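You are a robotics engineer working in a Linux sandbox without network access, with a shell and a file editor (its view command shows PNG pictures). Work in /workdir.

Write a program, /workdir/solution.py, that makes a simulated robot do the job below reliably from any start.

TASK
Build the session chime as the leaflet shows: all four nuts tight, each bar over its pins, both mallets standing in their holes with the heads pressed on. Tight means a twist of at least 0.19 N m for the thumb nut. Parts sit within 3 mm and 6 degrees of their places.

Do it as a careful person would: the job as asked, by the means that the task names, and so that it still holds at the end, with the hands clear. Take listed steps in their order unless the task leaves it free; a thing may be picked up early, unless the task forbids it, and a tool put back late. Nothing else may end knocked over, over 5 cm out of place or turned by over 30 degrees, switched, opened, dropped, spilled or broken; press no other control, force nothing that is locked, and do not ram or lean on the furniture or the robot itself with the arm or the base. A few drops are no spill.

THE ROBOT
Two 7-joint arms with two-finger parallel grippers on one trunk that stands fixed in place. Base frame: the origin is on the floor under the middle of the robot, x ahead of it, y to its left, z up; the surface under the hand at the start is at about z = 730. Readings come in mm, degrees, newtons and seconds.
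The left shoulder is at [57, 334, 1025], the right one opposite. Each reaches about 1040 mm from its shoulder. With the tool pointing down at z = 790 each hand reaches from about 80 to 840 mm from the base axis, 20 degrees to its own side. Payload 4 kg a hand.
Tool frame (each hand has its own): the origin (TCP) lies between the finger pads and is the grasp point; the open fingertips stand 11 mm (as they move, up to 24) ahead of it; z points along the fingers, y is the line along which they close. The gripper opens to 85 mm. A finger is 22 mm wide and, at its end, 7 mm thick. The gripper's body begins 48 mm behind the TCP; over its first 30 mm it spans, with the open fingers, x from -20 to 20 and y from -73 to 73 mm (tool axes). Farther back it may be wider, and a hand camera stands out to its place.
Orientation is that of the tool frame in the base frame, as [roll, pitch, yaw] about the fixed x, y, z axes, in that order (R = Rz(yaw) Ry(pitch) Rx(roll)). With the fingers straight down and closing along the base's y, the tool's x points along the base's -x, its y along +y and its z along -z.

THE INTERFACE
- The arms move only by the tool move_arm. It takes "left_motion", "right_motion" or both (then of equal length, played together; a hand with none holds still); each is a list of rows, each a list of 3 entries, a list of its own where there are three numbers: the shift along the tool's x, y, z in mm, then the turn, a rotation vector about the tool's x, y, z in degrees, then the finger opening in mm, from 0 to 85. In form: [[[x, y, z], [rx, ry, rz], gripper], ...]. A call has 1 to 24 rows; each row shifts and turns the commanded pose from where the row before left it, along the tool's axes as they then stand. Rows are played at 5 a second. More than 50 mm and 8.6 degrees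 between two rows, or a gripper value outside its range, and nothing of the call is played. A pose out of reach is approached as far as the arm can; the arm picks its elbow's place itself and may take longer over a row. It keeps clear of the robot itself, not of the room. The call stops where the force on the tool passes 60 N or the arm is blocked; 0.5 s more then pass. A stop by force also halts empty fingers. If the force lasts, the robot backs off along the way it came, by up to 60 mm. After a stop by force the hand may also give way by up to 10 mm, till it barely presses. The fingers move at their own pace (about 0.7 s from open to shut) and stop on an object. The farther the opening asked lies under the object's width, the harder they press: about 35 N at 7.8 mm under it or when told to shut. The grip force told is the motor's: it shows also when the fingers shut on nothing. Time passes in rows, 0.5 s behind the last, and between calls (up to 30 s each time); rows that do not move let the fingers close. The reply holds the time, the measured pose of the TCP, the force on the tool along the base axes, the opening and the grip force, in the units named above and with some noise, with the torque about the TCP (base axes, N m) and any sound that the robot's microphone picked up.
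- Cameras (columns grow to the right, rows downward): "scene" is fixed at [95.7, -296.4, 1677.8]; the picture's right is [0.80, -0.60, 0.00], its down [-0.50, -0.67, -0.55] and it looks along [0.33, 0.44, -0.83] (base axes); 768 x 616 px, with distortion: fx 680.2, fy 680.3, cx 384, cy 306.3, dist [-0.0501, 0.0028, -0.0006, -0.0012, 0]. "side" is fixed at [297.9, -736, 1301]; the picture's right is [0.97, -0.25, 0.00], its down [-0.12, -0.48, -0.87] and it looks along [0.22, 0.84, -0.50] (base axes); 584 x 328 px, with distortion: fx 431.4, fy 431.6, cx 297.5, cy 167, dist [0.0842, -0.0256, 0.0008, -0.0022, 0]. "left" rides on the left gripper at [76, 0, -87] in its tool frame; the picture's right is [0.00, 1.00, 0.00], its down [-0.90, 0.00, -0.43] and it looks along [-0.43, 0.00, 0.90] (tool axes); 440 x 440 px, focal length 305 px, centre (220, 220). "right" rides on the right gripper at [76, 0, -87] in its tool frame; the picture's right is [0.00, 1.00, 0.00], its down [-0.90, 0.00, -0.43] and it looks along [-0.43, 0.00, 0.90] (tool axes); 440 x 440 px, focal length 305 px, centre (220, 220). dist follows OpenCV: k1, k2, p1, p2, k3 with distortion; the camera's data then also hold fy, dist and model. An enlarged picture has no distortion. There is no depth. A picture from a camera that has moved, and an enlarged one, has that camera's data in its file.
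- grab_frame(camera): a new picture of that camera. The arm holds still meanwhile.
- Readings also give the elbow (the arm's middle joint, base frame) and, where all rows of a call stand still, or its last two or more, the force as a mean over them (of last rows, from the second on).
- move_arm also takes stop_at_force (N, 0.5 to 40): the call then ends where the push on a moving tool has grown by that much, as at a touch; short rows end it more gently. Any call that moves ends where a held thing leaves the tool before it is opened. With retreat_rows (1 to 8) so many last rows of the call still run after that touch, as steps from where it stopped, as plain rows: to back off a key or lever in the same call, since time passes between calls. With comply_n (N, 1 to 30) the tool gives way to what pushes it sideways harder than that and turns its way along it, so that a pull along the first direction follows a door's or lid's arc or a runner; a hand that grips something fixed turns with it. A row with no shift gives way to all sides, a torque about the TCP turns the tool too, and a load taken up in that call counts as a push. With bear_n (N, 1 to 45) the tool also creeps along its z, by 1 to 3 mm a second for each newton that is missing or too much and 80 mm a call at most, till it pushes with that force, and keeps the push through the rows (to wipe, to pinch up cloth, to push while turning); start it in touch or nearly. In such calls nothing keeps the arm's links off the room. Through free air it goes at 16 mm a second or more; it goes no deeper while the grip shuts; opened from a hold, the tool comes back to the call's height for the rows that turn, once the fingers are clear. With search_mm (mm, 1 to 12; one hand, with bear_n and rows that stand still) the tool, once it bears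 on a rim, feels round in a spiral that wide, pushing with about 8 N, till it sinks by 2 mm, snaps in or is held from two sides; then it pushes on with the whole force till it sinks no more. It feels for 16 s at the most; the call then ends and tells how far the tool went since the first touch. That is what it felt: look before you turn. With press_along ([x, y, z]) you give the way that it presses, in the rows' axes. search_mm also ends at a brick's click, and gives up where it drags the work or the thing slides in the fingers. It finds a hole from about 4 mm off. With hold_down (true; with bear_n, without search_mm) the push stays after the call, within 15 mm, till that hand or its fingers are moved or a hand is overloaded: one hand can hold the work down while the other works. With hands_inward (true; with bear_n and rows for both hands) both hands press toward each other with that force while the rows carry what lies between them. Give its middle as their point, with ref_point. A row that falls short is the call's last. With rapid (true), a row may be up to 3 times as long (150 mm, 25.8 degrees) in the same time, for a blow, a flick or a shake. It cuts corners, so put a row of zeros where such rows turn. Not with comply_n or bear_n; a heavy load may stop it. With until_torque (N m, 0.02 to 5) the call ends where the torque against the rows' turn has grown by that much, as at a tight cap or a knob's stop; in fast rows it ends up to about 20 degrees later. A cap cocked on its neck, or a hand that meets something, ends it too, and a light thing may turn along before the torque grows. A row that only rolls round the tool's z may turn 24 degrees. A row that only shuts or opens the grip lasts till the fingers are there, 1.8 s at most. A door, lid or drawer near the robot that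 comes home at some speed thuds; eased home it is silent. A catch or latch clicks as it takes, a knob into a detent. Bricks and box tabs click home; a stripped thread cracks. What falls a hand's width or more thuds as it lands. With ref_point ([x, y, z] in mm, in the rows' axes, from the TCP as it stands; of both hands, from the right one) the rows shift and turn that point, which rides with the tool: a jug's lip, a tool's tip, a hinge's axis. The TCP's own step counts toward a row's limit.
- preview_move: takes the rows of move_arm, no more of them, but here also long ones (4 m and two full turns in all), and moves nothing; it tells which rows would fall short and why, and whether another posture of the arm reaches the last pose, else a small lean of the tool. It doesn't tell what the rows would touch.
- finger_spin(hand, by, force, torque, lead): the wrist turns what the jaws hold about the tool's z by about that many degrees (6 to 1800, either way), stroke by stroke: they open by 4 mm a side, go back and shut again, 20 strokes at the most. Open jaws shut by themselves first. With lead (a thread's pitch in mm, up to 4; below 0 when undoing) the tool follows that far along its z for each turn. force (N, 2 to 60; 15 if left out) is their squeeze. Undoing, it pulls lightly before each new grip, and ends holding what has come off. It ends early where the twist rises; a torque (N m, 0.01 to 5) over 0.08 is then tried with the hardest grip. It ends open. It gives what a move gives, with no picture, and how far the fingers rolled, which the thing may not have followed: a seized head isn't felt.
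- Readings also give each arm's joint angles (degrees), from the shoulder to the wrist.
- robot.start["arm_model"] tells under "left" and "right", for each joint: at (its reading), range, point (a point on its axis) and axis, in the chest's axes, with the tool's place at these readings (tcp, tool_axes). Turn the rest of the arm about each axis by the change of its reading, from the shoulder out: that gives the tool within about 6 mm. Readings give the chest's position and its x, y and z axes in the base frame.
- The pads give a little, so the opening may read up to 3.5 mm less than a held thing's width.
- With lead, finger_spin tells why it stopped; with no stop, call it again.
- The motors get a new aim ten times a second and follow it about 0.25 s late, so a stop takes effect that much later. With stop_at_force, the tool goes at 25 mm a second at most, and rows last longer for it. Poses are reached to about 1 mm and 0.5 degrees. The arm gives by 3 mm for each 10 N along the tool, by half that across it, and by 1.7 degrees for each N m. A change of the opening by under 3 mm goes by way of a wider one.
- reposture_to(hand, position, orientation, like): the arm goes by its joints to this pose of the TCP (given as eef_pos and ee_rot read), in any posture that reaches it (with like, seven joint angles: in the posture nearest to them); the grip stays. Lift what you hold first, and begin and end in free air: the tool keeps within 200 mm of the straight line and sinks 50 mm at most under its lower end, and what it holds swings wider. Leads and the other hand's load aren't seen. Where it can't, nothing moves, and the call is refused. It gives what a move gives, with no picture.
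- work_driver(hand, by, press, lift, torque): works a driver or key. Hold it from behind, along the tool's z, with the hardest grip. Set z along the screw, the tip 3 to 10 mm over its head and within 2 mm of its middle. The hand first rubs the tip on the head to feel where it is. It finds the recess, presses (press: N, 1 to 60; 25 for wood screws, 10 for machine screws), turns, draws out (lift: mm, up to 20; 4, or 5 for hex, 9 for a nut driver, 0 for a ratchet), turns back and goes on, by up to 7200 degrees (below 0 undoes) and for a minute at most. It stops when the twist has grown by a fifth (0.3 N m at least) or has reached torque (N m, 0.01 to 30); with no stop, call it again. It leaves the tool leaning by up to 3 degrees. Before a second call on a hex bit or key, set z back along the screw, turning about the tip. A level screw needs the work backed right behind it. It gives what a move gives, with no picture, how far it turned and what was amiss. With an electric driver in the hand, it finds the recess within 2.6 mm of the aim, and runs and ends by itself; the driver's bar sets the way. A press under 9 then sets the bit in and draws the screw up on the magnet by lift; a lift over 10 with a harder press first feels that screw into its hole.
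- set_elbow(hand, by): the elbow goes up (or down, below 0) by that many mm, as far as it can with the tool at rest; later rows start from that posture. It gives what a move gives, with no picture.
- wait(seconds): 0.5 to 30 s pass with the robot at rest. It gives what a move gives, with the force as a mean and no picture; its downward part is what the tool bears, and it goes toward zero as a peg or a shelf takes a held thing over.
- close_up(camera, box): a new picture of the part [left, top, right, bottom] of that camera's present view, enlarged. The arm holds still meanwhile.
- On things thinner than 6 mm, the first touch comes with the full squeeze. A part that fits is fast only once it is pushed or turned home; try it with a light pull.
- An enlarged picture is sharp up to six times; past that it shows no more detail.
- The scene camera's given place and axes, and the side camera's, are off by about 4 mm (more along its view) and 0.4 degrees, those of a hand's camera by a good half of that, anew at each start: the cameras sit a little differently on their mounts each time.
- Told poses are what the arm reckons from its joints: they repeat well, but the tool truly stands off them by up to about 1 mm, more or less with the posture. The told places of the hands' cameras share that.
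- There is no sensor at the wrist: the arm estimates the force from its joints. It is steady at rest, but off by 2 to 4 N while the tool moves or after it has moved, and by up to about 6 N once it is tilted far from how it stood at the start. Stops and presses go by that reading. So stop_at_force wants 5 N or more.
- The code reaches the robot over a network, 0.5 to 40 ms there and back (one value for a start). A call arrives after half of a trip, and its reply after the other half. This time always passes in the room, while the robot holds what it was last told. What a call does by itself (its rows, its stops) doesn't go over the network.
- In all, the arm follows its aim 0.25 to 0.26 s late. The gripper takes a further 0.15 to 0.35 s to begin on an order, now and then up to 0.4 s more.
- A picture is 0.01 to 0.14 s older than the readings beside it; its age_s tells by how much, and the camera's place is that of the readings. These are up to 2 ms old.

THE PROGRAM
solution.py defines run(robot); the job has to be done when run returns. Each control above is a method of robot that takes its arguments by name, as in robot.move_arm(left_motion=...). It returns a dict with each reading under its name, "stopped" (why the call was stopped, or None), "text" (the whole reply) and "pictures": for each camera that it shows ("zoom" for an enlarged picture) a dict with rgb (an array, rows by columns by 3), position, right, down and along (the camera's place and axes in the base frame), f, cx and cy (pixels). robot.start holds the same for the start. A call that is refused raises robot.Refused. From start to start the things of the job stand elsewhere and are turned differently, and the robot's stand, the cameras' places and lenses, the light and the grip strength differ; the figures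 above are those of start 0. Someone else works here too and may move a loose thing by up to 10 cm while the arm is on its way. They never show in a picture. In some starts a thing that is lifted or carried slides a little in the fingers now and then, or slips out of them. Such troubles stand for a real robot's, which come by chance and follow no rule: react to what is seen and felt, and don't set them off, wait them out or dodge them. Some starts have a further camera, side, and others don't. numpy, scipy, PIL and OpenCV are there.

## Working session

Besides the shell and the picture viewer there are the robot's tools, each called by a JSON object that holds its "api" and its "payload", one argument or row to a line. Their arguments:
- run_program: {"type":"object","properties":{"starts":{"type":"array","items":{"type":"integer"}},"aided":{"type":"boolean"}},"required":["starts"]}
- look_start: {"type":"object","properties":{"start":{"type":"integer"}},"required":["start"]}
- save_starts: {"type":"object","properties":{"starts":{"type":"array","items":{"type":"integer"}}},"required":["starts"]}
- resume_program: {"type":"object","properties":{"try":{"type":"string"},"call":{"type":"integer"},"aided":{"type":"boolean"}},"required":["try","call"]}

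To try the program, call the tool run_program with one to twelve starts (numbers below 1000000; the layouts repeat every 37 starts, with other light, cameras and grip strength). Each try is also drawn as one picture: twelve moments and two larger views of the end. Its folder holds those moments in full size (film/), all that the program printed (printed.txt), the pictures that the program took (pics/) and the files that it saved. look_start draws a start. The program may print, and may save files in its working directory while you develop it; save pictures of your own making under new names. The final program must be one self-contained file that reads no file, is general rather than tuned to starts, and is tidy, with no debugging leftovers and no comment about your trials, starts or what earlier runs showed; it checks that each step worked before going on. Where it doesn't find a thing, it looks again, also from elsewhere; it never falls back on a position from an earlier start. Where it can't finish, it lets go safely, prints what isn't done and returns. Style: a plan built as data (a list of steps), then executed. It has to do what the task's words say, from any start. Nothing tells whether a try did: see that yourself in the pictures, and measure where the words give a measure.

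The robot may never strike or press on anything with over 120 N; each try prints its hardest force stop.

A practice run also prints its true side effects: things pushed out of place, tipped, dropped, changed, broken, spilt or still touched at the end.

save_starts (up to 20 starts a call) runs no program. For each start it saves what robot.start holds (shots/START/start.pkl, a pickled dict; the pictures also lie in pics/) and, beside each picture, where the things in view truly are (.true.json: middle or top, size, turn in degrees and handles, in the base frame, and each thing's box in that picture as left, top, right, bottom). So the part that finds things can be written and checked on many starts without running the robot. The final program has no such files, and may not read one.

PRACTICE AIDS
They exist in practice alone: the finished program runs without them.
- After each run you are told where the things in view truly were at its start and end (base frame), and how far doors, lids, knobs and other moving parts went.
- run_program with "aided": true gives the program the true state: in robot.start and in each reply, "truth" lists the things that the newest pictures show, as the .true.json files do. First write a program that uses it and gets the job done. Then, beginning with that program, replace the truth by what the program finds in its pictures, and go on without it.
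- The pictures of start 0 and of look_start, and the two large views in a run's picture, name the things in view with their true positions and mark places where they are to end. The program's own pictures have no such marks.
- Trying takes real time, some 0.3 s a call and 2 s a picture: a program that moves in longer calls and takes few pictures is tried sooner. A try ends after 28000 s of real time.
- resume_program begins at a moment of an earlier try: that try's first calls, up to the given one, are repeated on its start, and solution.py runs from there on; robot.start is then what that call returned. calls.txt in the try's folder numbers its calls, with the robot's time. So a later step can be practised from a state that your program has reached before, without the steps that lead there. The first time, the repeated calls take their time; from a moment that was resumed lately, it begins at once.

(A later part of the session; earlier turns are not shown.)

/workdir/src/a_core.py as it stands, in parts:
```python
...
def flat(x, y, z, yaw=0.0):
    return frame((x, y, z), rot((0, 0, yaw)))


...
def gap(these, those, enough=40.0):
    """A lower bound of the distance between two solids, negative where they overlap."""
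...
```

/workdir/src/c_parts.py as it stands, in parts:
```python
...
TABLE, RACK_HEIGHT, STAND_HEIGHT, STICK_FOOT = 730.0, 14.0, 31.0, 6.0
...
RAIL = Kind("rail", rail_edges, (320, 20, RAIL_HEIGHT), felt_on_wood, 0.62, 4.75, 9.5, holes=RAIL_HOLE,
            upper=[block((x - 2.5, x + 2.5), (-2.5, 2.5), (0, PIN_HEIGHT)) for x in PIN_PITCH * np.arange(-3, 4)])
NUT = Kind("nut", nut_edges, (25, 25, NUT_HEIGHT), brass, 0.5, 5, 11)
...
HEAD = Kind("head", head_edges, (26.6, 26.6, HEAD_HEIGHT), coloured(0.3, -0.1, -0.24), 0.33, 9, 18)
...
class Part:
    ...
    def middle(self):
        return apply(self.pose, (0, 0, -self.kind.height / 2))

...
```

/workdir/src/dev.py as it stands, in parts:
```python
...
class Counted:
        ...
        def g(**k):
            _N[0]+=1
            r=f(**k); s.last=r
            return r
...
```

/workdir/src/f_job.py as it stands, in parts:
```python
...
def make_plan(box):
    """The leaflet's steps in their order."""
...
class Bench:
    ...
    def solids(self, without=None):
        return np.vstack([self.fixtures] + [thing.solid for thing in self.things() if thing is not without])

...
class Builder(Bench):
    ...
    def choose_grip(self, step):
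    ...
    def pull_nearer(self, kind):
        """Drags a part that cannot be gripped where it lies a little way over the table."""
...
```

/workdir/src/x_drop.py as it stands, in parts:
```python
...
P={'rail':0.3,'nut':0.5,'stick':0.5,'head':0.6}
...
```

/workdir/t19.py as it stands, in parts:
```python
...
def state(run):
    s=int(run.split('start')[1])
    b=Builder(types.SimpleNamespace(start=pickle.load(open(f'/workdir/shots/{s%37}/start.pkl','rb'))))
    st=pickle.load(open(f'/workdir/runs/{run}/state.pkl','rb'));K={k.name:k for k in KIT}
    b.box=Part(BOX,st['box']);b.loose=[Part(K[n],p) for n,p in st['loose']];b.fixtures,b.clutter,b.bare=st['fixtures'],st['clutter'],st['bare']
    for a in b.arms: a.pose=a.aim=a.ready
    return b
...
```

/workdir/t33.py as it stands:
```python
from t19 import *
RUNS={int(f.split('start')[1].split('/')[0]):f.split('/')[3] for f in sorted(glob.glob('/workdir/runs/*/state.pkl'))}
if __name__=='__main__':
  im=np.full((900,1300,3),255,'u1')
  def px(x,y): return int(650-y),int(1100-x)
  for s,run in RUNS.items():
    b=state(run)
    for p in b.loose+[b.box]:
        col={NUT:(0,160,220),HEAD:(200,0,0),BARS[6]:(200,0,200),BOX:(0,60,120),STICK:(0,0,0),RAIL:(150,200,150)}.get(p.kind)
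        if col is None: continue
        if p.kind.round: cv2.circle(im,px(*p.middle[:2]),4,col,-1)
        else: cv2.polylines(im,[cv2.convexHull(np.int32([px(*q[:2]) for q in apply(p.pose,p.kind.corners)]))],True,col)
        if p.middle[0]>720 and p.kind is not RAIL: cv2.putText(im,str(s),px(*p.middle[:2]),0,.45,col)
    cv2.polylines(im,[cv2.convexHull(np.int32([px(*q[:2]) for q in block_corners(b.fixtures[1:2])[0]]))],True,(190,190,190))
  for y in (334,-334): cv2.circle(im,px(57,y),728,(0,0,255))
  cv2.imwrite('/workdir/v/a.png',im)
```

View /workdir/v/a.png

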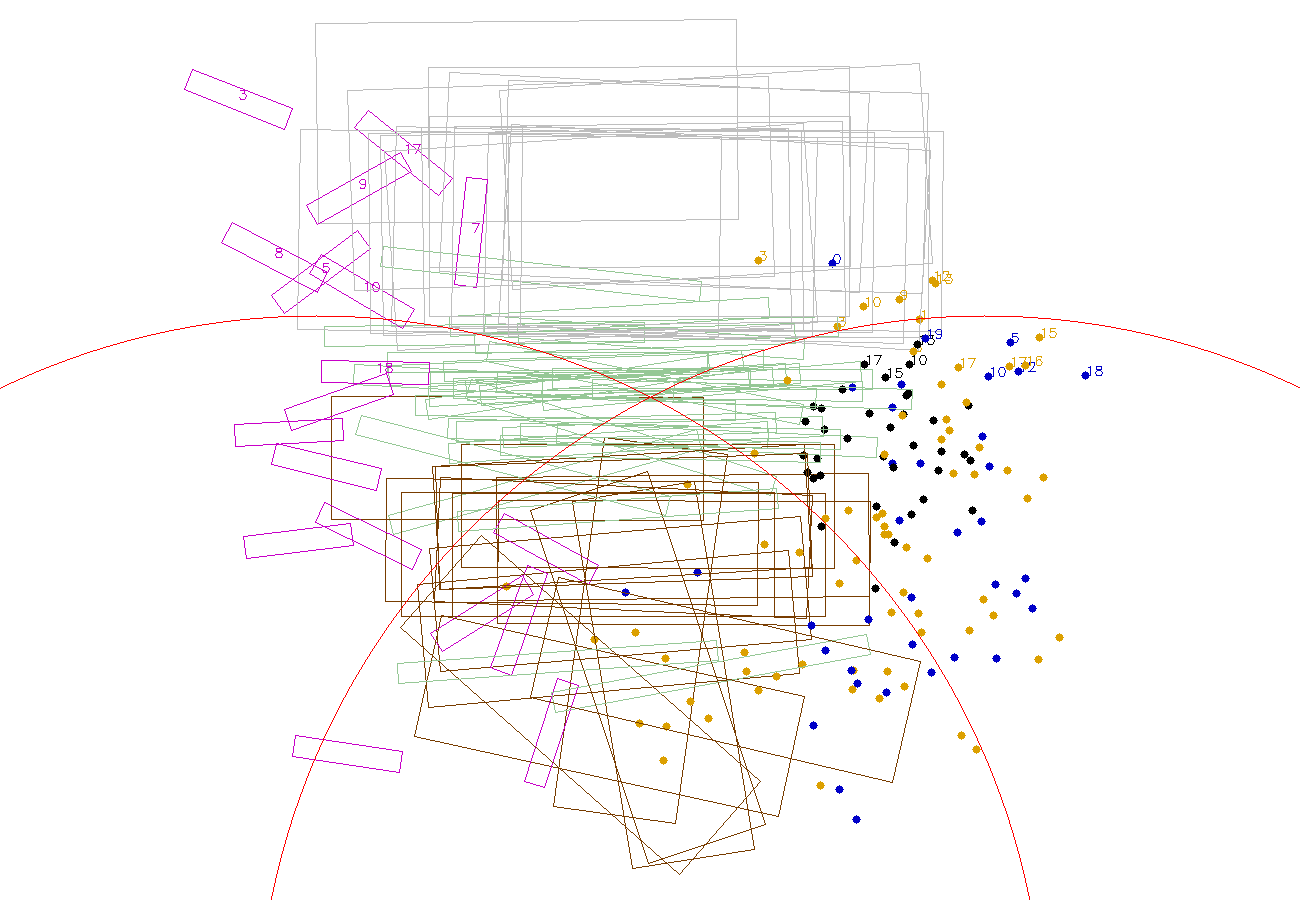

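```bash
cd /workdir && cat > t34.py <<'E'
from t33 import *
from multiprocessing import Pool
def log(*a): pass
def one(a):
    s,run=a;b=state(run);plan=make_plan(b.box.pose);rng=np.random.default_rng(s);out=[]
    real=[round(float(gap(p.solid*(1,1,1,.9,.9,30,*[1]*9),b.solids(p)[1:],200))) for p in b.loose if p.kind in (NUT,HEAD)]
    loose=b.loose
    for kind,step in ((NUT,plan[5]),(HEAD,plan[-1])):
        b.fitted={st.title:(st.kind,st.seat) for st in plan[:plan.index(step)]}
        keep=[p for p in loose if p.kind not in (RAIL,kind)] if kind is NUT else []
        n=0
        while n<10:
            p=Part(kind,flat(rng.uniform(700,860),rng.uniform(-450,-100),TABLE+kind.height));b.loose=keep+[p]
            if gap(p.solid*(1,1,1,.9,.9,30,*[1]*9),np.vstack([b.solids(p)[1:],b.clutter]))<18: continue
            n+=1;t=time.time();g=b.choose_grip(step);r='ok' if g else 'NONE'
            if g and g.roll>8: r='roll'
            if not g:
                b.travel=lambda *a:1/0
                try: b.pull_nearer(kind)
                except ZeroDivisionError: r='pull'
                except Trouble: pass
            out.append((kind.name,r,s,p.middle[:2].round().tolist(),round(time.time()-t,1)))
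    return real,out
if __name__=='__main__':
  with Pool(8) as P: R=P.map(one,list(RUNS.items()))
  print(sorted(sum([r[0] for r in R],[]))[:25])
  O=sum([r[1] for r in R],[])
  from collections import Counter;print(Counter(o[:2] for o in O),max(o[-1] for o in O));[print(o) for o in O if o[1] in('NONE',)]
E
nproc; time python3 t34.py
```

```text
2
   GRIP thumb nut 4 right ([828.2, -246.2, 745.0], [0.0, 0.0, 0.0]) cost 59 tilt 13 roll 0 skew 0 bite 10.0 off 0 of 814
   GRIP thumb nut 4 right ([762.6, -269.1, 745.0], [0.0, 0.0, 0.0]) cost 16 tilt 0 roll 0 skew 0 bite 10.0 off 0 of 1635
   GRIP thumb nut 4 right ([768.9, -244.6, 745.0], [0.0, 0.0, 0.0]) cost 11 tilt 0 roll 0 skew 0 bite 10.0 off 0 of 1559
   GRIP thumb nut 4 right ([818.1, -115.3, 745.0], [0.0, 0.0, 0.0]) cost 57 tilt 17 roll 0 skew 0 bite 10.0 off 0 of 820
   GRIP thumb nut 4 right ([745.5, -223.0, 745.0], [0.0, 0.0, 0.0]) cost 8 tilt 0 roll 0 skew 0 bite 10.0 off 0 of 1779
   GRIP thumb nut 4 right ([842.7, -245.2, 745.0], [0.0, 0.0, 0.0]) cost 62 tilt 17 roll 0 skew 0 bite 10.0 off 0 of 700
   GRIP thumb nut 4 right ([775.4, -179.4, 745.0], [0.0, 0.0, 0.0]) cost 56 tilt 5 roll 0 skew 0 bite 10.0 off 0 of 1431
   GRIP thumb nut 4 right ([805.7, -124.0, 745.0], [0.0, 0.0, 0.0]) cost 55 tilt 13 roll 0 skew 0 bite 10.0 off 0 of 936
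   GRIP thumb nut 4 right ([832.8, -219.8, 745.0], [0.0, 0.0, 0.0]) cost 58 tilt 13 roll 0 skew 0 bite 10.0 off 0 of 760
   GRIP thumb nut 4 right ([809.2, -163.0, 745.0], [0.0, 0.0, 0.0]) cost 56 tilt 13 roll 0 skew 0 bite 10.0 off 0 of 928
   GRIP mallet head 2 right ([768.6, -184.5, 752.0], [0.0, 0.0, 0.0]) cost 7 tilt 5 roll 0 skew 0 bite 18.0 off 0 of 1549
   GRIP mallet head 2 right ([836.0, -312.1, 752.0], [0.0, 0.0, 0.0]) cost 61 tilt 22 roll 19 skew 0 bite 7.9 off 0 of 778
   GRIP mallet head 2 right ([820.4, -251.6, 752.0], [0.0, 0.0, 0.0]) cost 13 tilt 9 roll 0 skew 0 bite 18.0 off 0 of 990
   GRIP mallet head 2 right ([854.3, -231.7, 752.0], [0.0, 0.0, 0.0]) cost 15 tilt 17 roll 0 skew 0 bite 18.0 off 0 of 592
   GRIP mallet head 2 right ([797.1, -110.3, 752.0], [0.0, 0.0, 0.0]) cost 11 tilt 13 roll 0 skew 0 bite 18.0 off 0 of 978
   GRIP mallet head 2 right ([825.9, -173.5, 752.0], [0.0, 0.0, 0.0]) cost 13 tilt 13 roll 0 skew 0 bite 18.0 off 0 of 740
   GRIP mallet head 2 right ([778.9, -152.7, 752.0], [0.0, 0.0, 0.0]) cost 9 tilt 5 roll 0 skew 0 bite 18.0 off 0 of 1363
   GRIP mallet head 2 right ([854.4, -202.1, 752.0], [0.0, 0.0, 0.0]) cost 16 tilt 17 roll 0 skew 0 bite 18.0 off 0 of 550
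   GRIP mallet head 2 right ([734.2, -259.3, 752.0], [0.0, 0.0, 0.0]) cost 13 tilt 0 roll 0 skew 0 bite 18.0 off 0 of 1889
   GRIP mallet head 2 right ([794.4, -215.7, 752.0], [0.0, 0.0, 0.0]) cost 10 tilt 9 roll 0 skew 0 bite 18.0 off 0 of 1237
   GRIP thumb nut 4 right ([796.2, -440.0, 745.0], [0.0, 0.0, 0.0]) cost 63 tilt 9 roll 0 skew 0 bite 10.0 off 0 of 1107
   GRIP thumb nut 4 right ([723.7, -125.1, 745.0], [0.0, 0.0, 0.0]) cost 19 tilt 0 roll 0 skew 0 bite 10.0 off 0 of 2073
   GRIP thumb nut 4 right ([806.1, -353.6, 745.0], [0.0, 0.0, 0.0]) cost 61 tilt 9 roll 0 skew 0 bite 10.0 off 0 of 1117
   GRIP thumb nut 4 right ([722.1, -174.2, 745.0], [0.0, 0.0, 0.0]) cost 19 tilt 0 roll 0 skew 0 bite 10.0 off 0 of 2067
   GRIP thumb nut 4 right ([856.9, -378.4, 745.0], [0.0, 0.0, 0.0]) cost 66 tilt 17 roll 0 skew 0 bite 10.0 off 0 of 568
   GRIP thumb nut 4 right ([838.8, -404.9, 745.0], [0.0, 0.0, 0.0]) cost 66 tilt 13 roll 0 skew 0 bite 10.0 off 0 of 652
   GRIP thumb nut 4 right ([774.7, -353.0, 745.0], [0.0, 0.0, 0.0]) cost 17 tilt 0 roll 0 skew 0 bite 10.0 off 0 of 1463
   GRIP thumb nut 4 right ([713.3, -136.4, 745.0], [0.0, 0.0, 0.0]) cost 11 tilt 0 roll 0 skew 0 bite 10.0 off 0 of 2167
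   GRIP thumb nut 4 right ([768.8, -398.3, 745.0], [0.0, 0.0, 0.0]) cost 17 tilt 0 roll 0 skew 0 bite 10.0 off 0 of 1477
   GRIP thumb nut 4 right ([807.7, -379.2, 745.0], [0.0, 0.0, 0.0]) cost 61 tilt 9 roll 0 skew 0 bite 10.0 off 0 of 1081
   GRIP mallet head 2 right ([844.2, -374.0, 752.0], [0.0, 0.0, 0.0]) cost 31 tilt 17 roll 0 skew 0 bite 18.0 off 0 of 676
   GRIP mallet head 2 right ([705.3, -379.7, 752.0], [0.0, 0.0, 0.0]) cost 14 tilt 5 roll 0 skew 0 bite 18.0 off 0 of 1881
   GRIP mallet head 2 right ([754.3, -444.1, 752.0], [0.0, 0.0, 0.0]) cost 29 tilt 5 roll 5 skew 0 bite 16.6 off 0 of 1587
   GRIP mallet head 2 right ([725.6, -101.2, 752.0], [0.0, 0.0, 0.0]) cost 23 tilt 9 roll 0 skew 0 bite 18.0 off 0 of 2081
   GRIP mallet head 2 right ([749.4, -338.9, 752.0], [0.0, 0.0, 0.0]) cost 16 tilt 5 roll 0 skew 0 bite 18.0 off 0 of 1671
   GRIP mallet head 2 right ([714.3, -389.6, 752.0], [0.0, 0.0, 0.0]) cost 14 tilt 5 roll 0 skew 0 bite 18.0 off 0 of 1869
   GRIP mallet head 2 right ([703.9, -156.3, 752.0], [0.0, 0.0, 0.0]) cost 12 tilt 5 roll 0 skew 0 bite 18.0 off 0 of 2211
   GRIP mallet head 2 right ([774.6, -405.5, 752.0], [0.0, 0.0, 0.0]) cost 22 tilt 5 roll 4 skew 0 bite 16.6 off 0 of 1405
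   GRIP mallet head 2 right ([818.3, -381.5, 752.0], [0.0, 0.0, 0.0]) cost 28 tilt 9 roll 0 skew 0 bite 18.0 off 0 of 1002
   GRIP mallet head 2 right ([709.9, -240.6, 752.0], [0.0, 0.0, 0.0]) cost 20 tilt 5 roll 0 skew 0 bite 18.0 off 0 of 2003
   GRIP thumb nut 4 right ([801.9, -355.6, 745.0], [0.0, 0.0, 0.0]) cost 59 tilt 9 roll 0 skew 0 bite 10.0 off 0 of 1143
   GRIP thumb nut 4 right ([830.1, -130.5, 745.0], [0.0, 0.0, 0.0]) cost 80 tilt 28 roll 0 skew 0 bite 9.6 off 0 of 682
   GRIP thumb nut 4 right ([787.0, -122.7, 745.0], [0.0, 0.0, 0.0]) cost 68 tilt 17 roll 0 skew 0 bite 10.0 off 0 of 1174
   GRIP thumb nut 4 right ([816.7, -388.5, 745.0], [0.0, 0.0, 0.0]) cost 73 tilt 28 roll 0 skew 0 bite 9.6 off 0 of 1002
   GRIP thumb nut 4 right ([838.1, -260.5, 745.0], [0.0, 0.0, 0.0]) cost 63 tilt 13 roll 0 skew 0 bite 10.0 off 0 of 676
   GRIP thumb nut 4 right ([748.0, -302.1, 745.0], [0.0, 0.0, 0.0]) cost 11 tilt 0 roll 0 skew 0 bite 10.0 off 0 of 1689
   GRIP thumb nut 4 right ([798.5, -315.7, 745.0], [0.0, 0.0, 0.0]) cost 59 tilt 9 roll 0 skew 0 bite 10.0 off 0 of 1167
   GRIP thumb nut 4 right ([859.6, -106.7, 745.0], [0.0, 0.0, 0.0]) cost 79 tilt 40 roll 0 skew 0 bite 8.0 off 0 of 408
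   GRIP thumb nut 4 right ([810.2, -313.9, 745.0], [0.0, 0.0, 0.0]) cost 59 tilt 9 roll 0 skew 0 bite 10.0 off 0 of 1075
   GRIP thumb nut 4 right ([784.1, -341.4, 745.0], [0.0, 0.0, 0.0]) cost 57 tilt 5 roll 0 skew 0 bite 10.0 off 0 of 1383
   GRIP mallet head 2 right ([777.7, -138.7, 752.0], [0.0, 0.0, 0.0]) cost 19 tilt 9 roll 0 skew 0 bite 18.0 off 0 of 1289
   GRIP mallet head 2 right ([849.4, -324.8, 752.0], [0.0, 0.0, 0.0]) cost 26 tilt 17 roll 0 skew 0 bite 18.0 off 0 of 604
   GRIP mallet head 2 right ([791.4, -337.3, 752.0], [0.0, 0.0, 0.0]) cost 13 tilt 5 roll 0 skew 0 bite 18.0 off 0 of 1305
   GRIP mallet head 2 right ([795.1, -331.7, 752.0], [0.0, 0.0, 0.0]) cost 14 tilt 5 roll 0 skew 0 bite 18.0 off 0 of 1233
   GRIP mallet head 2 right ([762.7, -138.4, 752.0], [0.0, 0.0, 0.0]) cost 11 tilt 5 roll 0 skew 0 bite 18.0 off 0 of 1519
   GRIP mallet head 2 right ([736.3, -231.9, 752.0], [0.0, 0.0, 0.0]) cost 8 tilt 0 roll 0 skew 0 bite 18.0 off 0 of 1843
   GRIP mallet head 2 right ([825.9, -366.2, 752.0], [0.0, 0.0, 0.0]) cost 22 tilt 9 roll 0 skew 0 bite 18.0 off 0 of 778
   GRIP mallet head 2 right ([753.8, -397.4, 752.0], [0.0, 0.0, 0.0]) cost 23 tilt 5 roll 0 skew 0 bite 18.0 off 0 of 1623
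   GRIP mallet head 2 right ([772.1, -171.3, 752.0], [0.0, 0.0, 0.0]) cost 11 tilt 5 roll 0 skew 0 bite 18.0 off 0 of 1457
   GRIP mallet head 2 right ([764.7, -380.5, 752.0], [0.0, 0.0, 0.0]) cost 18 tilt 5 roll 0 skew 0 bite 18.0 off 0 of 1513
   GRIP thumb nut 4 right ([807.3, -409.7, 745.0], [0.0, 0.0, 0.0]) cost 61 tilt 9 roll 0 skew 0 bite 10.0 off 0 of 1069
   GRIP thumb nut 4 right ([766.7, -291.2, 745.0], [0.0, 0.0, 0.0]) cost 14 tilt 0 roll 0 skew 0 bite 10.0 off 0 of 1531
   GRIP thumb nut 4 right ([710.3, -122.2, 745.0], [0.0, 0.0, 0.0]) cost 11 tilt 0 roll 0 skew 0 bite 10.0 off 0 of 2267
   GRIP thumb nut 4 right ([824.6, -379.5, 745.0], [0.0, 0.0, 0.0]) cost 63 tilt 13 roll 0 skew 0 bite 10.0 off 0 of 778
   GRIP thumb nut 4 right ([721.5, -182.7, 745.0], [0.0, 0.0, 0.0]) cost 11 tilt 0 roll 0 skew 0 bite 10.0 off 0 of 1979
   GRIP thumb nut 4 right ([703.2, -119.0, 745.0], [0.0, 0.0, 0.0]) cost 11 tilt 0 roll 0 skew 0 bite 10.0 off 0 of 2393
   GRIP thumb nut 4 right ([721.6, -240.0, 745.0], [0.0, 0.0, 0.0]) cost 12 tilt 0 roll 0 skew 0 bite 10.0 off 0 of 1901
   GRIP thumb nut 4 right ([727.2, -176.9, 745.0], [0.0, 0.0, 0.0]) cost 13 tilt 0 roll 0 skew 0 bite 10.0 off 0 of 1925
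   GRIP thumb nut 4 right ([785.8, -254.6, 745.0], [0.0, 0.0, 0.0]) cost 69 tilt 5 roll 2 skew 0 bite 10.0 off 0 of 1341
   GRIP thumb nut 4 right ([845.0, -351.1, 745.0], [0.0, 0.0, 0.0]) cost 66 tilt 17 roll 0 skew 0 bite 10.0 off 0 of 640
   GRIP mallet head 2 right ([735.6, -118.6, 752.0], [0.0, 0.0, 0.0]) cost 21 tilt 0 roll 0 skew 0 bite 18.0 off 0 of 1927
   GRIP mallet head 2 right ([850.9, -283.4, 752.0], [0.0, 0.0, 0.0]) cost 34 tilt 22 roll 0 skew 0 bite 17.3 off 0 of 610
   GRIP mallet head 2 right ([851.9, -421.4, 752.0], [0.0, 0.0, 0.0]) cost 31 tilt 17 roll 0 skew 0 bite 18.0 off 0 of 568
   GRIP mallet head 2 right ([843.7, -275.0, 752.0], [0.0, 0.0, 0.0]) cost 36 tilt 28 roll 0 skew 0 bite 17.3 off 0 of 646
   GRIP mallet head 2 right ([798.6, -297.2, 752.0], [0.0, 0.0, 0.0]) cost 27 tilt 5 roll 3 skew 0 bite 17.3 off 0 of 1179
   GRIP mallet head 2 right ([831.0, -414.1, 752.0], [0.0, 0.0, 0.0]) cost 29 tilt 13 roll 0 skew 0 bite 18.0 off 0 of 742
   GRIP mallet head 2 right ([738.5, -137.9, 752.0], [0.0, 0.0, 0.0]) cost 25 tilt 9 roll 0 skew 0 bite 18.0 off 0 of 1803
   GRIP mallet head 2 right ([811.2, -426.1, 752.0], [0.0, 0.0, 0.0]) cost 27 tilt 9 roll 0 skew 0 bite 18.0 off 0 of 1002
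   GRIP mallet head 2 right ([733.7, -384.0, 752.0], [0.0, 0.0, 0.0]) cost 11 tilt 0 roll 0 skew 0 bite 18.0 off 0 of 1777
   GRIP mallet head 2 right ([712.4, -209.4, 752.0], [0.0, 0.0, 0.0]) cost 10 tilt 0 roll 0 skew 0 bite 18.0 off 0 of 2007
   GRIP thumb nut 4 right ([708.6, -315.8, 745.0], [0.0, 0.0, 0.0]) cost 12 tilt 0 roll 0 skew 0 bite 10.0 off 0 of 1915
   GRIP thumb nut 4 right ([765.4, -434.2, 745.0], [0.0, 0.0, 0.0]) cost 13 tilt 0 roll 0 skew 0 bite 10.0 off 0 of 1457
   GRIP thumb nut 4 right ([707.8, -100.3, 745.0], [0.0, 0.0, 0.0]) cost 7 tilt 0 roll 0 skew 0 bite 10.0 off 0 of 2275
   GRIP thumb nut 4 right ([804.4, -367.9, 745.0], [0.0, 0.0, 0.0]) cost 56 tilt 9 roll 0 skew 0 bite 10.0 off 0 of 1117
   GRIP thumb nut 4 right ([808.3, -428.7, 745.0], [0.0, 0.0, 0.0]) cost 58 tilt 9 roll 0 skew 0 bite 10.0 off 0 of 1038
   GRIP thumb nut 4 right ([840.7, -427.5, 745.0], [0.0, 0.0, 0.0]) cost 62 tilt 17 roll 0 skew 0 bite 10.0 off 0 of 640
   GRIP thumb nut 4 right ([839.6, -443.5, 745.0], [0.0, 0.0, 0.0]) cost 62 tilt 17 roll 0 skew 0 bite 10.0 off 0 of 640
   GRIP thumb nut 4 right ([813.2, -449.6, 745.0], [0.0, 0.0, 0.0]) cost 60 tilt 13 roll 0 skew 0 bite 10.0 off 0 of 862
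   GRIP thumb nut 4 right ([780.5, -297.2, 745.0], [0.0, 0.0, 0.0]) cost 64 tilt 9 roll 0 skew 0 bite 10.0 off 0 of 1441
   GRIP thumb nut 4 right ([829.0, -339.2, 745.0], [0.0, 0.0, 0.0]) cost 58 tilt 13 roll 0 skew 0 bite 10.0 off 0 of 778
   GRIP mallet head 2 right ([723.8, -205.5, 752.0], [0.0, 0.0, 0.0]) cost 9 tilt 9 roll 0 skew 0 bite 18.0 off 0 of 1985
   GRIP mallet head 2 right ([737.7, -338.1, 752.0], [0.0, 0.0, 0.0]) cost 6 tilt 0 roll 0 skew 0 bite 18.0 off 0 of 1789
   GRIP mallet head 2 right ([781.0, -367.3, 752.0], [0.0, 0.0, 0.0]) cost 9 tilt 5 roll 0 skew 0 bite 18.0 off 0 of 1405
   GRIP mallet head 2 right ([702.3, -123.4, 752.0], [0.0, 0.0, 0.0]) cost 5 tilt 0 roll 0 skew 0 bite 18.0 off 0 of 2369
   GRIP mallet head 2 right ([713.7, -154.3, 752.0], [0.0, 0.0, 0.0]) cost 5 tilt 0 roll 0 skew 0 bite 18.0 off 0 of 2153
   GRIP mallet head 2 right ([789.0, -366.0, 752.0], [0.0, 0.0, 0.0]) cost 10 tilt 5 roll 0 skew 0 bite 18.0 off 0 of 1299
   GRIP mallet head 2 right ([809.5, -287.7, 752.0], [0.0, 0.0, 0.0]) cost 27 tilt 28 roll 0 skew 0 bite 17.3 off 0 of 1074
   GRIP mallet head 2 right ([717.1, -207.7, 752.0], [0.0, 0.0, 0.0]) cost 7 tilt 5 roll 0 skew 0 bite 18.0 off 0 of 1973
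   GRIP mallet head 2 right ([801.7, -318.2, 752.0], [0.0, 0.0, 0.0]) cost 23 tilt 17 roll 0 skew 0 bite 18.0 off 0 of 1119
   GRIP mallet head 2 right ([827.8, -382.1, 752.0], [0.0, 0.0, 0.0]) cost 14 tilt 13 roll 0 skew 0 bite 18.0 off 0 of 778
   GRIP thumb nut 4 right ([839.2, -313.1, 745.0], [0.0, 0.0, 0.0]) cost 64 tilt 13 roll 0 skew 0 bite 10.0 off 0 of 670
   GRIP thumb nut 4 right ([770.1, -319.5, 745.0], [0.0, 0.0, 0.0]) cost 15 tilt 0 roll 0 skew 0 bite 10.0 off 0 of 1513
   GRIP thumb nut 4 right ([717.1, -282.4, 745.0], [0.0, 0.0, 0.0]) cost 12 tilt 0 roll 0 skew 0 bite 10.0 off 0 of 1959
   GRIP thumb nut 4 right ([738.6, -360.0, 745.0], [0.0, 0.0, 0.0]) cost 15 tilt 0 roll 0 skew 0 bite 10.0 off 0 of 1777
   GRIP thumb nut 4 right ([729.6, -382.1, 745.0], [0.0, 0.0, 0.0]) cost 19 tilt 0 roll 0 skew 0 bite 10.0 off 0 of 1777
   GRIP thumb nut 4 right ([830.2, -302.0, 745.0], [0.0, 0.0, 0.0]) cost 63 tilt 13 roll 0 skew 0 bite 10.0 off 0 of 784
   GRIP thumb nut 4 right ([796.7, -223.6, 745.0], [0.0, 0.0, 0.0]) cost 60 tilt 9 roll 0 skew 0 bite 10.0 off 0 of 1155
   GRIP thumb nut 4 right ([845.8, -397.4, 745.0], [0.0, 0.0, 0.0]) cost 78 tilt 34 roll 0 skew 0 bite 8.8 off 0 of 640
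   GRIP thumb nut 4 right ([759.4, -350.4, 745.0], [0.0, 0.0, 0.0]) cost 13 tilt 0 roll 0 skew 0 bite 10.0 off 0 of 1611
   GRIP thumb nut 4 right ([763.1, -312.3, 745.0], [0.0, 0.0, 0.0]) cost 13 tilt 0 roll 0 skew 0 bite 10.0 off 0 of 1603
   GRIP mallet head 2 right ([798.7, -291.7, 752.0], [0.0, 0.0, 0.0]) cost 21 tilt 9 roll 0 skew 0 bite 18.0 off 0 of 1197
   GRIP mallet head 2 right ([797.2, -371.9, 752.0], [0.0, 0.0, 0.0]) cost 29 tilt 17 roll 0 skew 0 bite 18.0 off 0 of 1191
   GRIP mallet head 2 right ([721.4, -334.7, 752.0], [0.0, 0.0, 0.0]) cost 29 tilt 5 roll 5 skew 0 bite 16.6 off 0 of 1859
   GRIP mallet head 2 right ([715.4, -322.0, 752.0], [0.0, 0.0, 0.0]) cost 21 tilt 5 roll 2 skew 0 bite 17.3 off 0 of 1899
   GRIP mallet head 2 right ([773.6, -198.4, 752.0], [0.0, 0.0, 0.0]) cost 18 tilt 5 roll 0 skew 0 bite 18.0 off 0 of 1471
   GRIP mallet head 2 right ([853.0, -198.0, 752.0], [0.0, 0.0, 0.0]) cost 34 tilt 28 roll 0 skew 0 bite 17.3 off 0 of 522
   GRIP mallet head 2 right ([858.2, -408.4, 752.0], [0.0, 0.0, 0.0]) cost 52 tilt 40 roll 0 skew 0 bite 16.6 off 0 of 514
   GRIP mallet head 2 right ([760.0, -274.2, 752.0], [0.0, 0.0, 0.0]) cost 18 tilt 5 roll 0 skew 0 bite 18.0 off 0 of 1641
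   GRIP mallet head 2 right ([819.6, -341.1, 752.0], [0.0, 0.0, 0.0]) cost 24 tilt 9 roll 0 skew 0 bite 18.0 off 0 of 1002
   GRIP mallet head 2 right ([772.0, -353.3, 752.0], [0.0, 0.0, 0.0]) cost 20 tilt 5 roll 0 skew 0 bite 18.0 off 0 of 1483
   GRIP thumb nut 4 right ([835.2, -393.7, 745.0], [0.0, 0.0, 0.0]) cost 61 tilt 13 roll 0 skew 0 bite 10.0 off 0 of 670
   GRIP thumb nut 4 right ([789.2, -321.2, 745.0], [0.0, 0.0, 0.0]) cost 55 tilt 5 roll 0 skew 0 bite 10.0 off 0 of 1323
   GRIP thumb nut 4 right ([734.4, -315.0, 745.0], [0.0, 0.0, 0.0]) cost 9 tilt 0 roll 0 skew 0 bite 10.0 off 0 of 1813
< truncated lines 125-239 >
...P thumb nut 4 right ([824.1, -371.2, 745.0], [0.0, 0.0, 0.0]) cost 58 tilt 13 roll 0 skew 0 bite 10.0 off 0 of 778
   GRIP thumb nut 4 right ([700.8, -162.6, 745.0], [0.0, 0.0, 0.0]) cost 6 tilt 0 roll 0 skew 0 bite 10.0 off 0 of 2249
   GRIP thumb nut 4 right ([748.5, -352.6, 745.0], [0.0, 0.0, 0.0]) cost 8 tilt 0 roll 0 skew 0 bite 10.0 off 0 of 1659
   GRIP thumb nut 4 right ([734.4, -393.9, 745.0], [0.0, 0.0, 0.0]) cost 9 tilt 0 roll 0 skew 0 bite 10.0 off 0 of 1759
   GRIP thumb nut 4 right ([798.0, -434.6, 745.0], [0.0, 0.0, 0.0]) cost 57 tilt 9 roll 0 skew 0 bite 10.0 off 0 of 1117
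   GRIP thumb nut 4 right ([779.5, -363.4, 745.0], [0.0, 0.0, 0.0]) cost 54 tilt 5 roll 0 skew 0 bite 10.0 off 0 of 1411
   GRIP thumb nut 4 right ([701.9, -382.7, 745.0], [0.0, 0.0, 0.0]) cost 8 tilt 0 roll 0 skew 0 bite 10.0 off 0 of 1881
   GRIP thumb nut 4 right ([810.7, -379.8, 745.0], [0.0, 0.0, 0.0]) cost 56 tilt 9 roll 0 skew 0 bite 10.0 off 0 of 1050
   GRIP thumb nut 4 right ([759.1, -448.7, 745.0], [0.0, 0.0, 0.0]) cost 12 tilt 0 roll 0 skew 0 bite 10.0 off 0 of 1477
   GRIP thumb nut 4 right ([832.8, -395.9, 745.0], [0.0, 0.0, 0.0]) cost 59 tilt 13 roll 0 skew 0 bite 10.0 off 0 of 706
   GRIP mallet head 2 right ([751.7, -397.4, 752.0], [0.0, 0.0, 0.0]) cost 6 tilt 0 roll 0 skew 0 bite 18.0 off 0 of 1623
   GRIP mallet head 2 right ([808.2, -397.2, 752.0], [0.0, 0.0, 0.0]) cost 11 tilt 9 roll 0 skew 0 bite 18.0 off 0 of 1050
   GRIP mallet head 2 right ([770.5, -366.2, 752.0], [0.0, 0.0, 0.0]) cost 9 tilt 5 roll 0 skew 0 bite 18.0 off 0 of 1503
   GRIP mallet head 2 right ([764.4, -416.2, 752.0], [0.0, 0.0, 0.0]) cost 9 tilt 0 roll 0 skew 0 bite 18.0 off 0 of 1477
   GRIP mallet head 2 right ([854.9, -374.7, 752.0], [0.0, 0.0, 0.0]) cost 16 tilt 17 roll 0 skew 0 bite 18.0 off 0 of 568
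   GRIP mallet head 2 right ([807.5, -344.9, 752.0], [0.0, 0.0, 0.0]) cost 24 tilt 17 roll 0 skew 0 bite 18.0 off 0 of 1081
   GRIP mallet head 2 right ([721.1, -154.2, 752.0], [0.0, 0.0, 0.0]) cost 5 tilt 0 roll 0 skew 0 bite 18.0 off 0 of 2009
   GRIP mallet head 2 right ([791.2, -399.1, 752.0], [0.0, 0.0, 0.0]) cost 11 tilt 5 roll 0 skew 0 bite 18.0 off 0 of 1227
   GRIP mallet head 2 right ([730.8, -125.2, 752.0], [0.0, 0.0, 0.0]) cost 7 tilt 5 roll 0 skew 0 bite 18.0 off 0 of 1963
   GRIP mallet head 2 right ([788.4, -386.8, 752.0], [0.0, 0.0, 0.0]) cost 10 tilt 5 roll 0 skew 0 bite 18.0 off 0 of 1227
   GRIP thumb nut 4 right ([786.1, -329.9, 745.0], [0.0, 0.0, 0.0]) cost 54 tilt 5 roll 0 skew 0 bite 10.0 off 0 of 1371
   GRIP thumb nut 4 right ([759.1, -318.9, 745.0], [0.0, 0.0, 0.0]) cost 9 tilt 0 roll 0 skew 0 bite 10.0 off 0 of 1623
   GRIP thumb nut 4 right ([858.0, -228.5, 745.0], [0.0, 0.0, 0.0]) cost 63 tilt 22 roll 0 skew 0 bite 10.0 off 0 of 474
   GRIP thumb nut 4 right ([807.9, -334.5, 745.0], [0.0, 0.0, 0.0]) cost 57 tilt 9 roll 0 skew 0 bite 10.0 off 0 of 1081
   GRIP thumb nut 4 right ([808.8, -407.0, 745.0], [0.0, 0.0, 0.0]) cost 71 tilt 22 roll 0 skew 0 bite 10.0 off 0 of 1069
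   GRIP thumb nut 4 right ([707.7, -377.4, 745.0], [0.0, 0.0, 0.0]) cost 94 tilt 17 roll 15 skew 0 bite 4.4 off 0 of 1881
   GRIP thumb nut 4 right ([836.0, -298.6, 745.0], [0.0, 0.0, 0.0]) cost 59 tilt 13 roll 0 skew 0 bite 10.0 off 0 of 712
   GRIP thumb nut 4 right ([800.4, -407.2, 745.0], [0.0, 0.0, 0.0]) cost 71 tilt 22 roll 0 skew 0 bite 10.0 off 0 of 1107
   GRIP thumb nut 4 right ([729.8, -276.0, 745.0], [0.0, 0.0, 0.0]) cost 8 tilt 0 roll 0 skew 0 bite 10.0 off 0 of 1855
   GRIP thumb nut 4 right ([821.5, -261.0, 745.0], [0.0, 0.0, 0.0]) cost 58 tilt 13 roll 0 skew 0 bite 10.0 off 0 of 856
   GRIP mallet head 2 right ([722.3, -296.1, 752.0], [0.0, 0.0, 0.0]) cost 6 tilt 0 roll 0 skew 0 bite 18.0 off 0 of 1869
   GRIP mallet head 2 right ([793.9, -338.3, 752.0], [0.0, 0.0, 0.0]) cost 11 tilt 5 roll 0 skew 0 bite 18.0 off 0 of 1233
   GRIP mallet head 2 right ([772.7, -261.3, 752.0], [0.0, 0.0, 0.0]) cost 9 tilt 5 roll 0 skew 0 bite 18.0 off 0 of 1459
   GRIP mallet head 2 right ([855.3, -353.4, 752.0], [0.0, 0.0, 0.0]) cost 17 tilt 17 roll 0 skew 0 bite 18.0 off 0 of 568
   GRIP mallet head 2 right ([843.2, -323.4, 752.0], [0.0, 0.0, 0.0]) cost 16 tilt 17 roll 0 skew 0 bite 18.0 off 0 of 676
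   GRIP mallet head 2 right ([709.6, -366.4, 752.0], [0.0, 0.0, 0.0]) cost 12 tilt 0 roll 0 skew 0 bite 18.0 off 0 of 1881
   GRIP mallet head 2 right ([824.0, -297.1, 752.0], [0.0, 0.0, 0.0]) cost 14 tilt 13 roll 0 skew 0 bite 18.0 off 0 of 820
   GRIP mallet head 2 right ([724.1, -361.8, 752.0], [0.0, 0.0, 0.0]) cost 9 tilt 5 roll 0 skew 0 bite 18.0 off 0 of 1823
   GRIP mallet head 2 right ([743.9, -291.9, 752.0], [0.0, 0.0, 0.0]) cost 6 tilt 0 roll 0 skew 0 bite 18.0 off 0 of 1753
   GRIP mallet head 2 right ([766.9, -260.0, 752.0], [0.0, 0.0, 0.0]) cost 8 tilt 0 roll 0 skew 0 bite 18.0 off 0 of 1525
   GRIP thumb nut 4 right ([776.1, -407.2, 745.0], [0.0, 0.0, 0.0]) cost 56 tilt 5 roll 0 skew 0 bite 10.0 off 0 of 1405
   GRIP thumb nut 4 right ([851.7, -441.1, 745.0], [0.0, 0.0, 0.0]) cost 64 tilt 17 roll 0 skew 0 bite 10.0 off 0 of 532
   GRIP thumb nut 4 right ([720.2, -230.8, 745.0], [0.0, 0.0, 0.0]) cost 10 tilt 0 roll 0 skew 0 bite 10.0 off 0 of 1931
   GRIP thumb nut 4 right ([825.9, -447.4, 745.0], [0.0, 0.0, 0.0]) cost 61 tilt 13 roll 0 skew 0 bite 10.0 off 0 of 742
   GRIP thumb nut 4 right ([847.4, -404.3, 745.0], [0.0, 0.0, 0.0]) cost 63 tilt 17 roll 0 skew 0 bite 10.0 off 0 of 604
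   GRIP thumb nut 4 right ([836.0, -408.1, 745.0], [0.0, 0.0, 0.0]) cost 62 tilt 13 roll 0 skew 0 bite 10.0 off 0 of 652
   GRIP thumb nut 4 right ([727.3, -195.1, 745.0], [0.0, 0.0, 0.0]) cost 16 tilt 0 roll 0 skew 0 bite 10.0 off 0 of 1937
   GRIP thumb nut 4 right ([730.5, -311.8, 745.0], [0.0, 0.0, 0.0]) cost 9 tilt 0 roll 0 skew 0 bite 10.0 off 0 of 1807
   GRIP thumb nut 4 right ([734.3, -371.4, 745.0], [0.0, 0.0, 0.0]) cost 10 tilt 0 roll 0 skew 0 bite 10.0 off 0 of 1789
   GRIP thumb nut 4 right ([721.6, -186.8, 745.0], [0.0, 0.0, 0.0]) cost 11 tilt 0 roll 0 skew 0 bite 10.0 off 0 of 1961
   GRIP mallet head 2 right ([754.5, -328.2, 752.0], [0.0, 0.0, 0.0]) cost 8 tilt 0 roll 0 skew 0 bite 18.0 off 0 of 1659
   GRIP mallet head 2 right ([755.3, -365.8, 752.0], [0.0, 0.0, 0.0]) cost 8 tilt 0 roll 0 skew 0 bite 18.0 off 0 of 1635
   GRIP mallet head 2 right ([724.9, -361.7, 752.0], [0.0, 0.0, 0.0]) cost 7 tilt 0 roll 0 skew 0 bite 18.0 off 0 of 1833
   GRIP mallet head 2 right ([847.7, -424.9, 752.0], [0.0, 0.0, 0.0]) cost 26 tilt 17 roll 0 skew 0 bite 18.0 off 0 of 604
   GRIP mallet head 2 right ([781.7, -333.8, 752.0], [0.0, 0.0, 0.0]) cost 20 tilt 5 roll 3 skew 0 bite 17.3 off 0 of 1417
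   GRIP mallet head 2 right ([703.2, -212.0, 752.0], [0.0, 0.0, 0.0]) cost 7 tilt 0 roll 0 skew 0 bite 18.0 off 0 of 2065
   GRIP mallet head 2 right ([741.7, -421.0, 752.0], [0.0, 0.0, 0.0]) cost 8 tilt 0 roll 0 skew 0 bite 18.0 off 0 of 1663
   GRIP mallet head 2 right ([816.9, -448.2, 752.0], [0.0, 0.0, 0.0]) cost 22 tilt 9 roll 0 skew 0 bite 18.0 off 0 of 778
   GRIP mallet head 2 right ([803.8, -332.4, 752.0], [0.0, 0.0, 0.0]) cost 25 tilt 17 roll 0 skew 0 bite 18.0 off 0 of 1123
   GRIP mallet head 2 right ([735.7, -366.2, 752.0], [0.0, 0.0, 0.0]) cost 8 tilt 0 roll 0 skew 0 bite 18.0 off 0 of 1789
   GRIP thumb nut 4 right ([853.0, -377.3, 745.0], [0.0, 0.0, 0.0]) cost 60 tilt 17 roll 0 skew 0 bite 10.0 off 0 of 568
   GRIP thumb nut 4 right ([832.6, -397.8, 745.0], [0.0, 0.0, 0.0]) cost 59 tilt 13 roll 0 skew 0 bite 10.0 off 0 of 706
   GRIP thumb nut 4 right ([782.0, -402.4, 745.0], [0.0, 0.0, 0.0]) cost 64 tilt 5 roll 0 skew 0 bite 10.0 off 0 of 1359
   GRIP thumb nut 4 right ([768.1, -115.1, 745.0], [0.0, 0.0, 0.0]) cost 53 tilt 9 roll 0 skew 0 bite 10.0 off 0 of 1333
   GRIP thumb nut 4 right ([832.1, -331.6, 745.0], [0.0, 0.0, 0.0]) cost 58 tilt 13 roll 0 skew 0 bite 10.0 off 0 of 742
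   GRIP thumb nut 4 right ([792.1, -186.3, 745.0], [0.0, 0.0, 0.0]) cost 53 tilt 9 roll 0 skew 0 bite 10.0 off 0 of 1195
   GRIP thumb nut 4 right ([723.2, -189.0, 745.0], [0.0, 0.0, 0.0]) cost 9 tilt 0 roll 0 skew 0 bite 10.0 off 0 of 1973
   GRIP thumb nut 4 right ([722.3, -132.7, 745.0], [0.0, 0.0, 0.0]) cost 5 tilt 0 roll 0 skew 0 bite 10.0 off 0 of 2073
   GRIP thumb nut 4 right ([736.2, -151.4, 745.0], [0.0, 0.0, 0.0]) cost 6 tilt 0 roll 0 skew 0 bite 10.0 off 0 of 1913
   GRIP thumb nut 4 right ([749.0, -110.6, 745.0], [0.0, 0.0, 0.0]) cost 50 tilt 5 roll 0 skew 0 bite 10.0 off 0 of 1705
   GRIP mallet head 2 right ([782.9, -337.1, 752.0], [0.0, 0.0, 0.0]) cost 8 tilt 5 roll 0 skew 0 bite 18.0 off 0 of 1389
   GRIP mallet head 2 right ([724.7, -362.6, 752.0], [0.0, 0.0, 0.0]) cost 9 tilt 5 roll 0 skew 0 bite 18.0 off 0 of 1833
   GRIP mallet head 2 right ([839.2, -239.9, 752.0], [0.0, 0.0, 0.0]) cost 21 tilt 28 roll 0 skew 0 bite 17.3 off 0 of 682
   GRIP mallet head 2 right ([721.9, -362.9, 752.0], [0.0, 0.0, 0.0]) cost 9 tilt 5 roll 0 skew 0 bite 18.0 off 0 of 1823
   GRIP mallet head 2 right ([754.3, -398.0, 752.0], [0.0, 0.0, 0.0]) cost 11 tilt 0 roll 0 skew 0 bite 18.0 off 0 of 1587
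   GRIP mallet head 2 right ([791.9, -319.4, 752.0], [0.0, 0.0, 0.0]) cost 9 tilt 5 roll 0 skew 0 bite 18.0 off 0 of 1251
   GRIP mallet head 2 right ([801.4, -409.9, 752.0], [0.0, 0.0, 0.0]) cost 14 tilt 9 roll 0 skew 0 bite 18.0 off 0 of 1117
   GRIP mallet head 2 right ([737.3, -181.5, 752.0], [0.0, 0.0, 0.0]) cost 4 tilt 0 roll 0 skew 0 bite 18.0 off 0 of 1843
   GRIP mallet head 2 right ([773.1, -191.5, 752.0], [0.0, 0.0, 0.0]) cost 7 tilt 5 roll 0 skew 0 bite 18.0 off 0 of 1423
   GRIP mallet head 2 right ([792.6, -292.2, 752.0], [0.0, 0.0, 0.0]) cost 9 tilt 5 roll 0 skew 0 bite 18.0 off 0 of 1263
   GRIP thumb nut 4 right ([839.2, -349.6, 745.0], [0.0, 0.0, 0.0]) cost 61 tilt 13 roll 0 skew 0 bite 10.0 off 0 of 652
   GRIP thumb nut 4 right ([704.3, -297.0, 745.0], [0.0, 0.0, 0.0]) cost 8 tilt 0 roll 0 skew 0 bite 10.0 off 0 of 1959
   GRIP thumb nut 4 right ([777.6, -427.2, 745.0], [0.0, 0.0, 0.0]) cost 65 tilt 5 roll 5 skew 0 bite 9.6 off 0 of 1377
   GRIP thumb nut 4 right ([813.3, -255.9, 745.0], [0.0, 0.0, 0.0]) cost 70 tilt 22 roll 0 skew 0 bite 10.0 off 0 of 1038
   GRIP thumb nut 4 right ([847.7, -418.6, 745.0], [0.0, 0.0, 0.0]) cost 63 tilt 17 roll 0 skew 0 bite 10.0 off 0 of 604
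   GRIP thumb nut 4 right ([731.2, -428.2, 745.0], [0.0, 0.0, 0.0]) cost 15 tilt 0 roll 0 skew 0 bite 10.0 off 0 of 1753
   GRIP thumb nut 4 right ([720.2, -113.0, 745.0], [0.0, 0.0, 0.0]) cost 7 tilt 0 roll 0 skew 0 bite 10.0 off 0 of 2155
   GRIP thumb nut 4 right ([721.2, -370.9, 745.0], [0.0, 0.0, 0.0]) cost 14 tilt 0 roll 0 skew 0 bite 10.0 off 0 of 1841
   GRIP thumb nut 4 right ([825.1, -422.5, 745.0], [0.0, 0.0, 0.0]) cost 63 tilt 17 roll 0 skew 0 bite 10.0 off 0 of 778
   GRIP thumb nut 4 right ([751.4, -383.7, 745.0], [0.0, 0.0, 0.0]) cost 10 tilt 0 roll 0 skew 0 bite 10.0 off 0 of 1629
   GRIP mallet head 2 right ([795.4, -241.9, 752.0], [0.0, 0.0, 0.0]) cost 20 tilt 13 roll 0 skew 0 bite 18.0 off 0 of 1149
   GRIP mallet head 2 right ([742.8, -390.7, 752.0], [0.0, 0.0, 0.0]) cost 7 tilt 0 roll 0 skew 0 bite 18.0 off 0 of 1705
   GRIP mallet head 2 right ([828.0, -373.1, 752.0], [0.0, 0.0, 0.0]) cost 15 tilt 13 roll 0 skew 0 bite 18.0 off 0 of 778
   GRIP mallet head 2 right ([815.7, -423.9, 752.0], [0.0, 0.0, 0.0]) cost 20 tilt 22 roll 0 skew 0 bite 17.3 off 0 of 918
   GRIP mallet head 2 right ([701.2, -387.2, 752.0], [0.0, 0.0, 0.0]) cost 10 tilt 5 roll 0 skew 0 bite 18.0 off 0 of 1881
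   GRIP mallet head 2 right ([825.1, -261.0, 752.0], [0.0, 0.0, 0.0]) cost 26 tilt 17 roll 0 skew 0 bite 18.0 off 0 of 820
   GRIP mallet head 2 right ([798.7, -242.6, 752.0], [0.0, 0.0, 0.0]) cost 19 tilt 17 roll 0 skew 0 bite 18.0 off 0 of 1171
   GRIP mallet head 2 right ([801.7, -337.0, 752.0], [0.0, 0.0, 0.0]) cost 12 tilt 9 roll 0 skew 0 bite 18.0 off 0 of 1113
   GRIP mallet head 2 right ([815.3, -444.9, 752.0], [0.0, 0.0, 0.0]) cost 29 tilt 22 roll 0 skew 0 bite 17.3 off 0 of 814
   GRIP mallet head 2 right ([760.4, -430.9, 752.0], [0.0, 0.0, 0.0]) cost 18 tilt 5 roll 2 skew 0 bite 17.3 off 0 of 1477
   GRIP thumb nut 4 right ([743.8, -429.0, 745.0], [0.0, 0.0, 0.0]) cost 103 tilt 58 roll 0 skew 0 bite 10.0 off 0 of 1635
   GRIP thumb nut 4 right ([749.7, -198.6, 745.0], [0.0, 0.0, 0.0]) cost 8 tilt 0 roll 0 skew 0 bite 10.0 off 0 of 1759
   GRIP thumb nut 4 right ([825.0, -261.5, 745.0], [0.0, 0.0, 0.0]) cost 59 tilt 13 roll 0 skew 0 bite 10.0 off 0 of 814
   GRIP thumb nut 4 right ([848.5, -297.2, 745.0], [0.0, 0.0, 0.0]) cost 62 tilt 17 roll 0 skew 0 bite 10.0 off 0 of 646
   GRIP thumb nut 4 right ([814.2, -233.0, 745.0], [0.0, 0.0, 0.0]) cost 65 tilt 22 roll 0 skew 0 bite 10.0 off 0 of 1008
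   GRIP thumb nut 4 right ([821.8, -289.1, 745.0], [0.0, 0.0, 0.0]) cost 59 tilt 13 roll 0 skew 0 bite 10.0 off 0 of 942
   GRIP thumb nut 4 right ([824.3, -261.2, 745.0], [0.0, 0.0, 0.0]) cost 59 tilt 13 roll 0 skew 0 bite 10.0 off 0 of 814
   GRIP thumb nut 4 right ([758.9, -223.5, 745.0], [0.0, 0.0, 0.0]) cost 12 tilt 0 roll 0 skew 0 bite 10.0 off 0 of 1657
   GRIP thumb nut 4 right ([787.0, -411.1, 745.0], [0.0, 0.0, 0.0]) cost 74 tilt 22 roll 0 skew 0 bite 10.0 off 0 of 1299
   GRIP thumb nut 4 right ([726.8, -164.0, 745.0], [0.0, 0.0, 0.0]) cost 7 tilt 0 roll 0 skew 0 bite 10.0 off 0 of 1989
   GRIP mallet head 2 right ([783.6, -212.4, 752.0], [0.0, 0.0, 0.0]) cost 12 tilt 9 roll 0 skew 0 bite 18.0 off 0 of 1341
   GRIP mallet head 2 right ([836.3, -299.3, 752.0], [0.0, 0.0, 0.0]) cost 15 tilt 13 roll 0 skew 0 bite 18.0 off 0 of 712
   GRIP mallet head 2 right ([720.7, -159.2, 752.0], [0.0, 0.0, 0.0]) cost 5 tilt 0 roll 0 skew 0 bite 18.0 off 0 of 2153
   GRIP mallet head 2 right ([779.8, -255.2, 752.0], [0.0, 0.0, 0.0]) cost 9 tilt 5 roll 0 skew 0 bite 18.0 off 0 of 1475
   GRIP mallet head 2 right ([710.0, -160.4, 752.0], [0.0, 0.0, 0.0]) cost 5 tilt 0 roll 0 skew 0 bite 18.0 off 0 of 2203
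   GRIP mallet head 2 right ([722.8, -197.5, 752.0], [0.0, 0.0, 0.0]) cost 6 tilt 0 roll 0 skew 0 bite 18.0 off 0 of 1991
   GRIP mallet head 2 right ([770.3, -274.0, 752.0], [0.0, 0.0, 0.0]) cost 9 tilt 0 roll 0 skew 0 bite 18.0 off 0 of 1525
   GRIP mallet head 2 right ([781.3, -391.5, 752.0], [0.0, 0.0, 0.0]) cost 22 tilt 9 roll 0 skew 0 bite 18.0 off 0 of 1405
   GRIP mallet head 2 right ([710.2, -226.7, 752.0], [0.0, 0.0, 0.0]) cost 6 tilt 0 roll 0 skew 0 bite 18.0 off 0 of 2065
   GRIP mallet head 2 right ([707.3, -238.8, 752.0], [0.0, 0.0, 0.0]) cost 6 tilt 0 roll 0 skew 0 bite 18.0 off 0 of 2065
[17, 17, 20, 22, 22, 23, 23, 23, 24, 25, 27, 28, 28, 28, 28, 29, 29, 29, 30, 30, 30, 30, 30, 31, 31]
Counter({('head', 'ok'): 178, ('nut', 'ok'): 176, ('nut', 'roll'): 2, ('nut', 'NONE'): 2, ('head', 'roll'): 1, ('head', 'NONE'): 1}) 8.0
('nut', 'NONE', 13, [798.0, -449.0], 6.4)
('head', 'NONE', 13, [788.0, -432.0], 8.0)
('nut', 'NONE', 15, [755.0, -434.0], 8.0)
real	1m43.942s
user	3m20.992s
sys	0m0.285s
```

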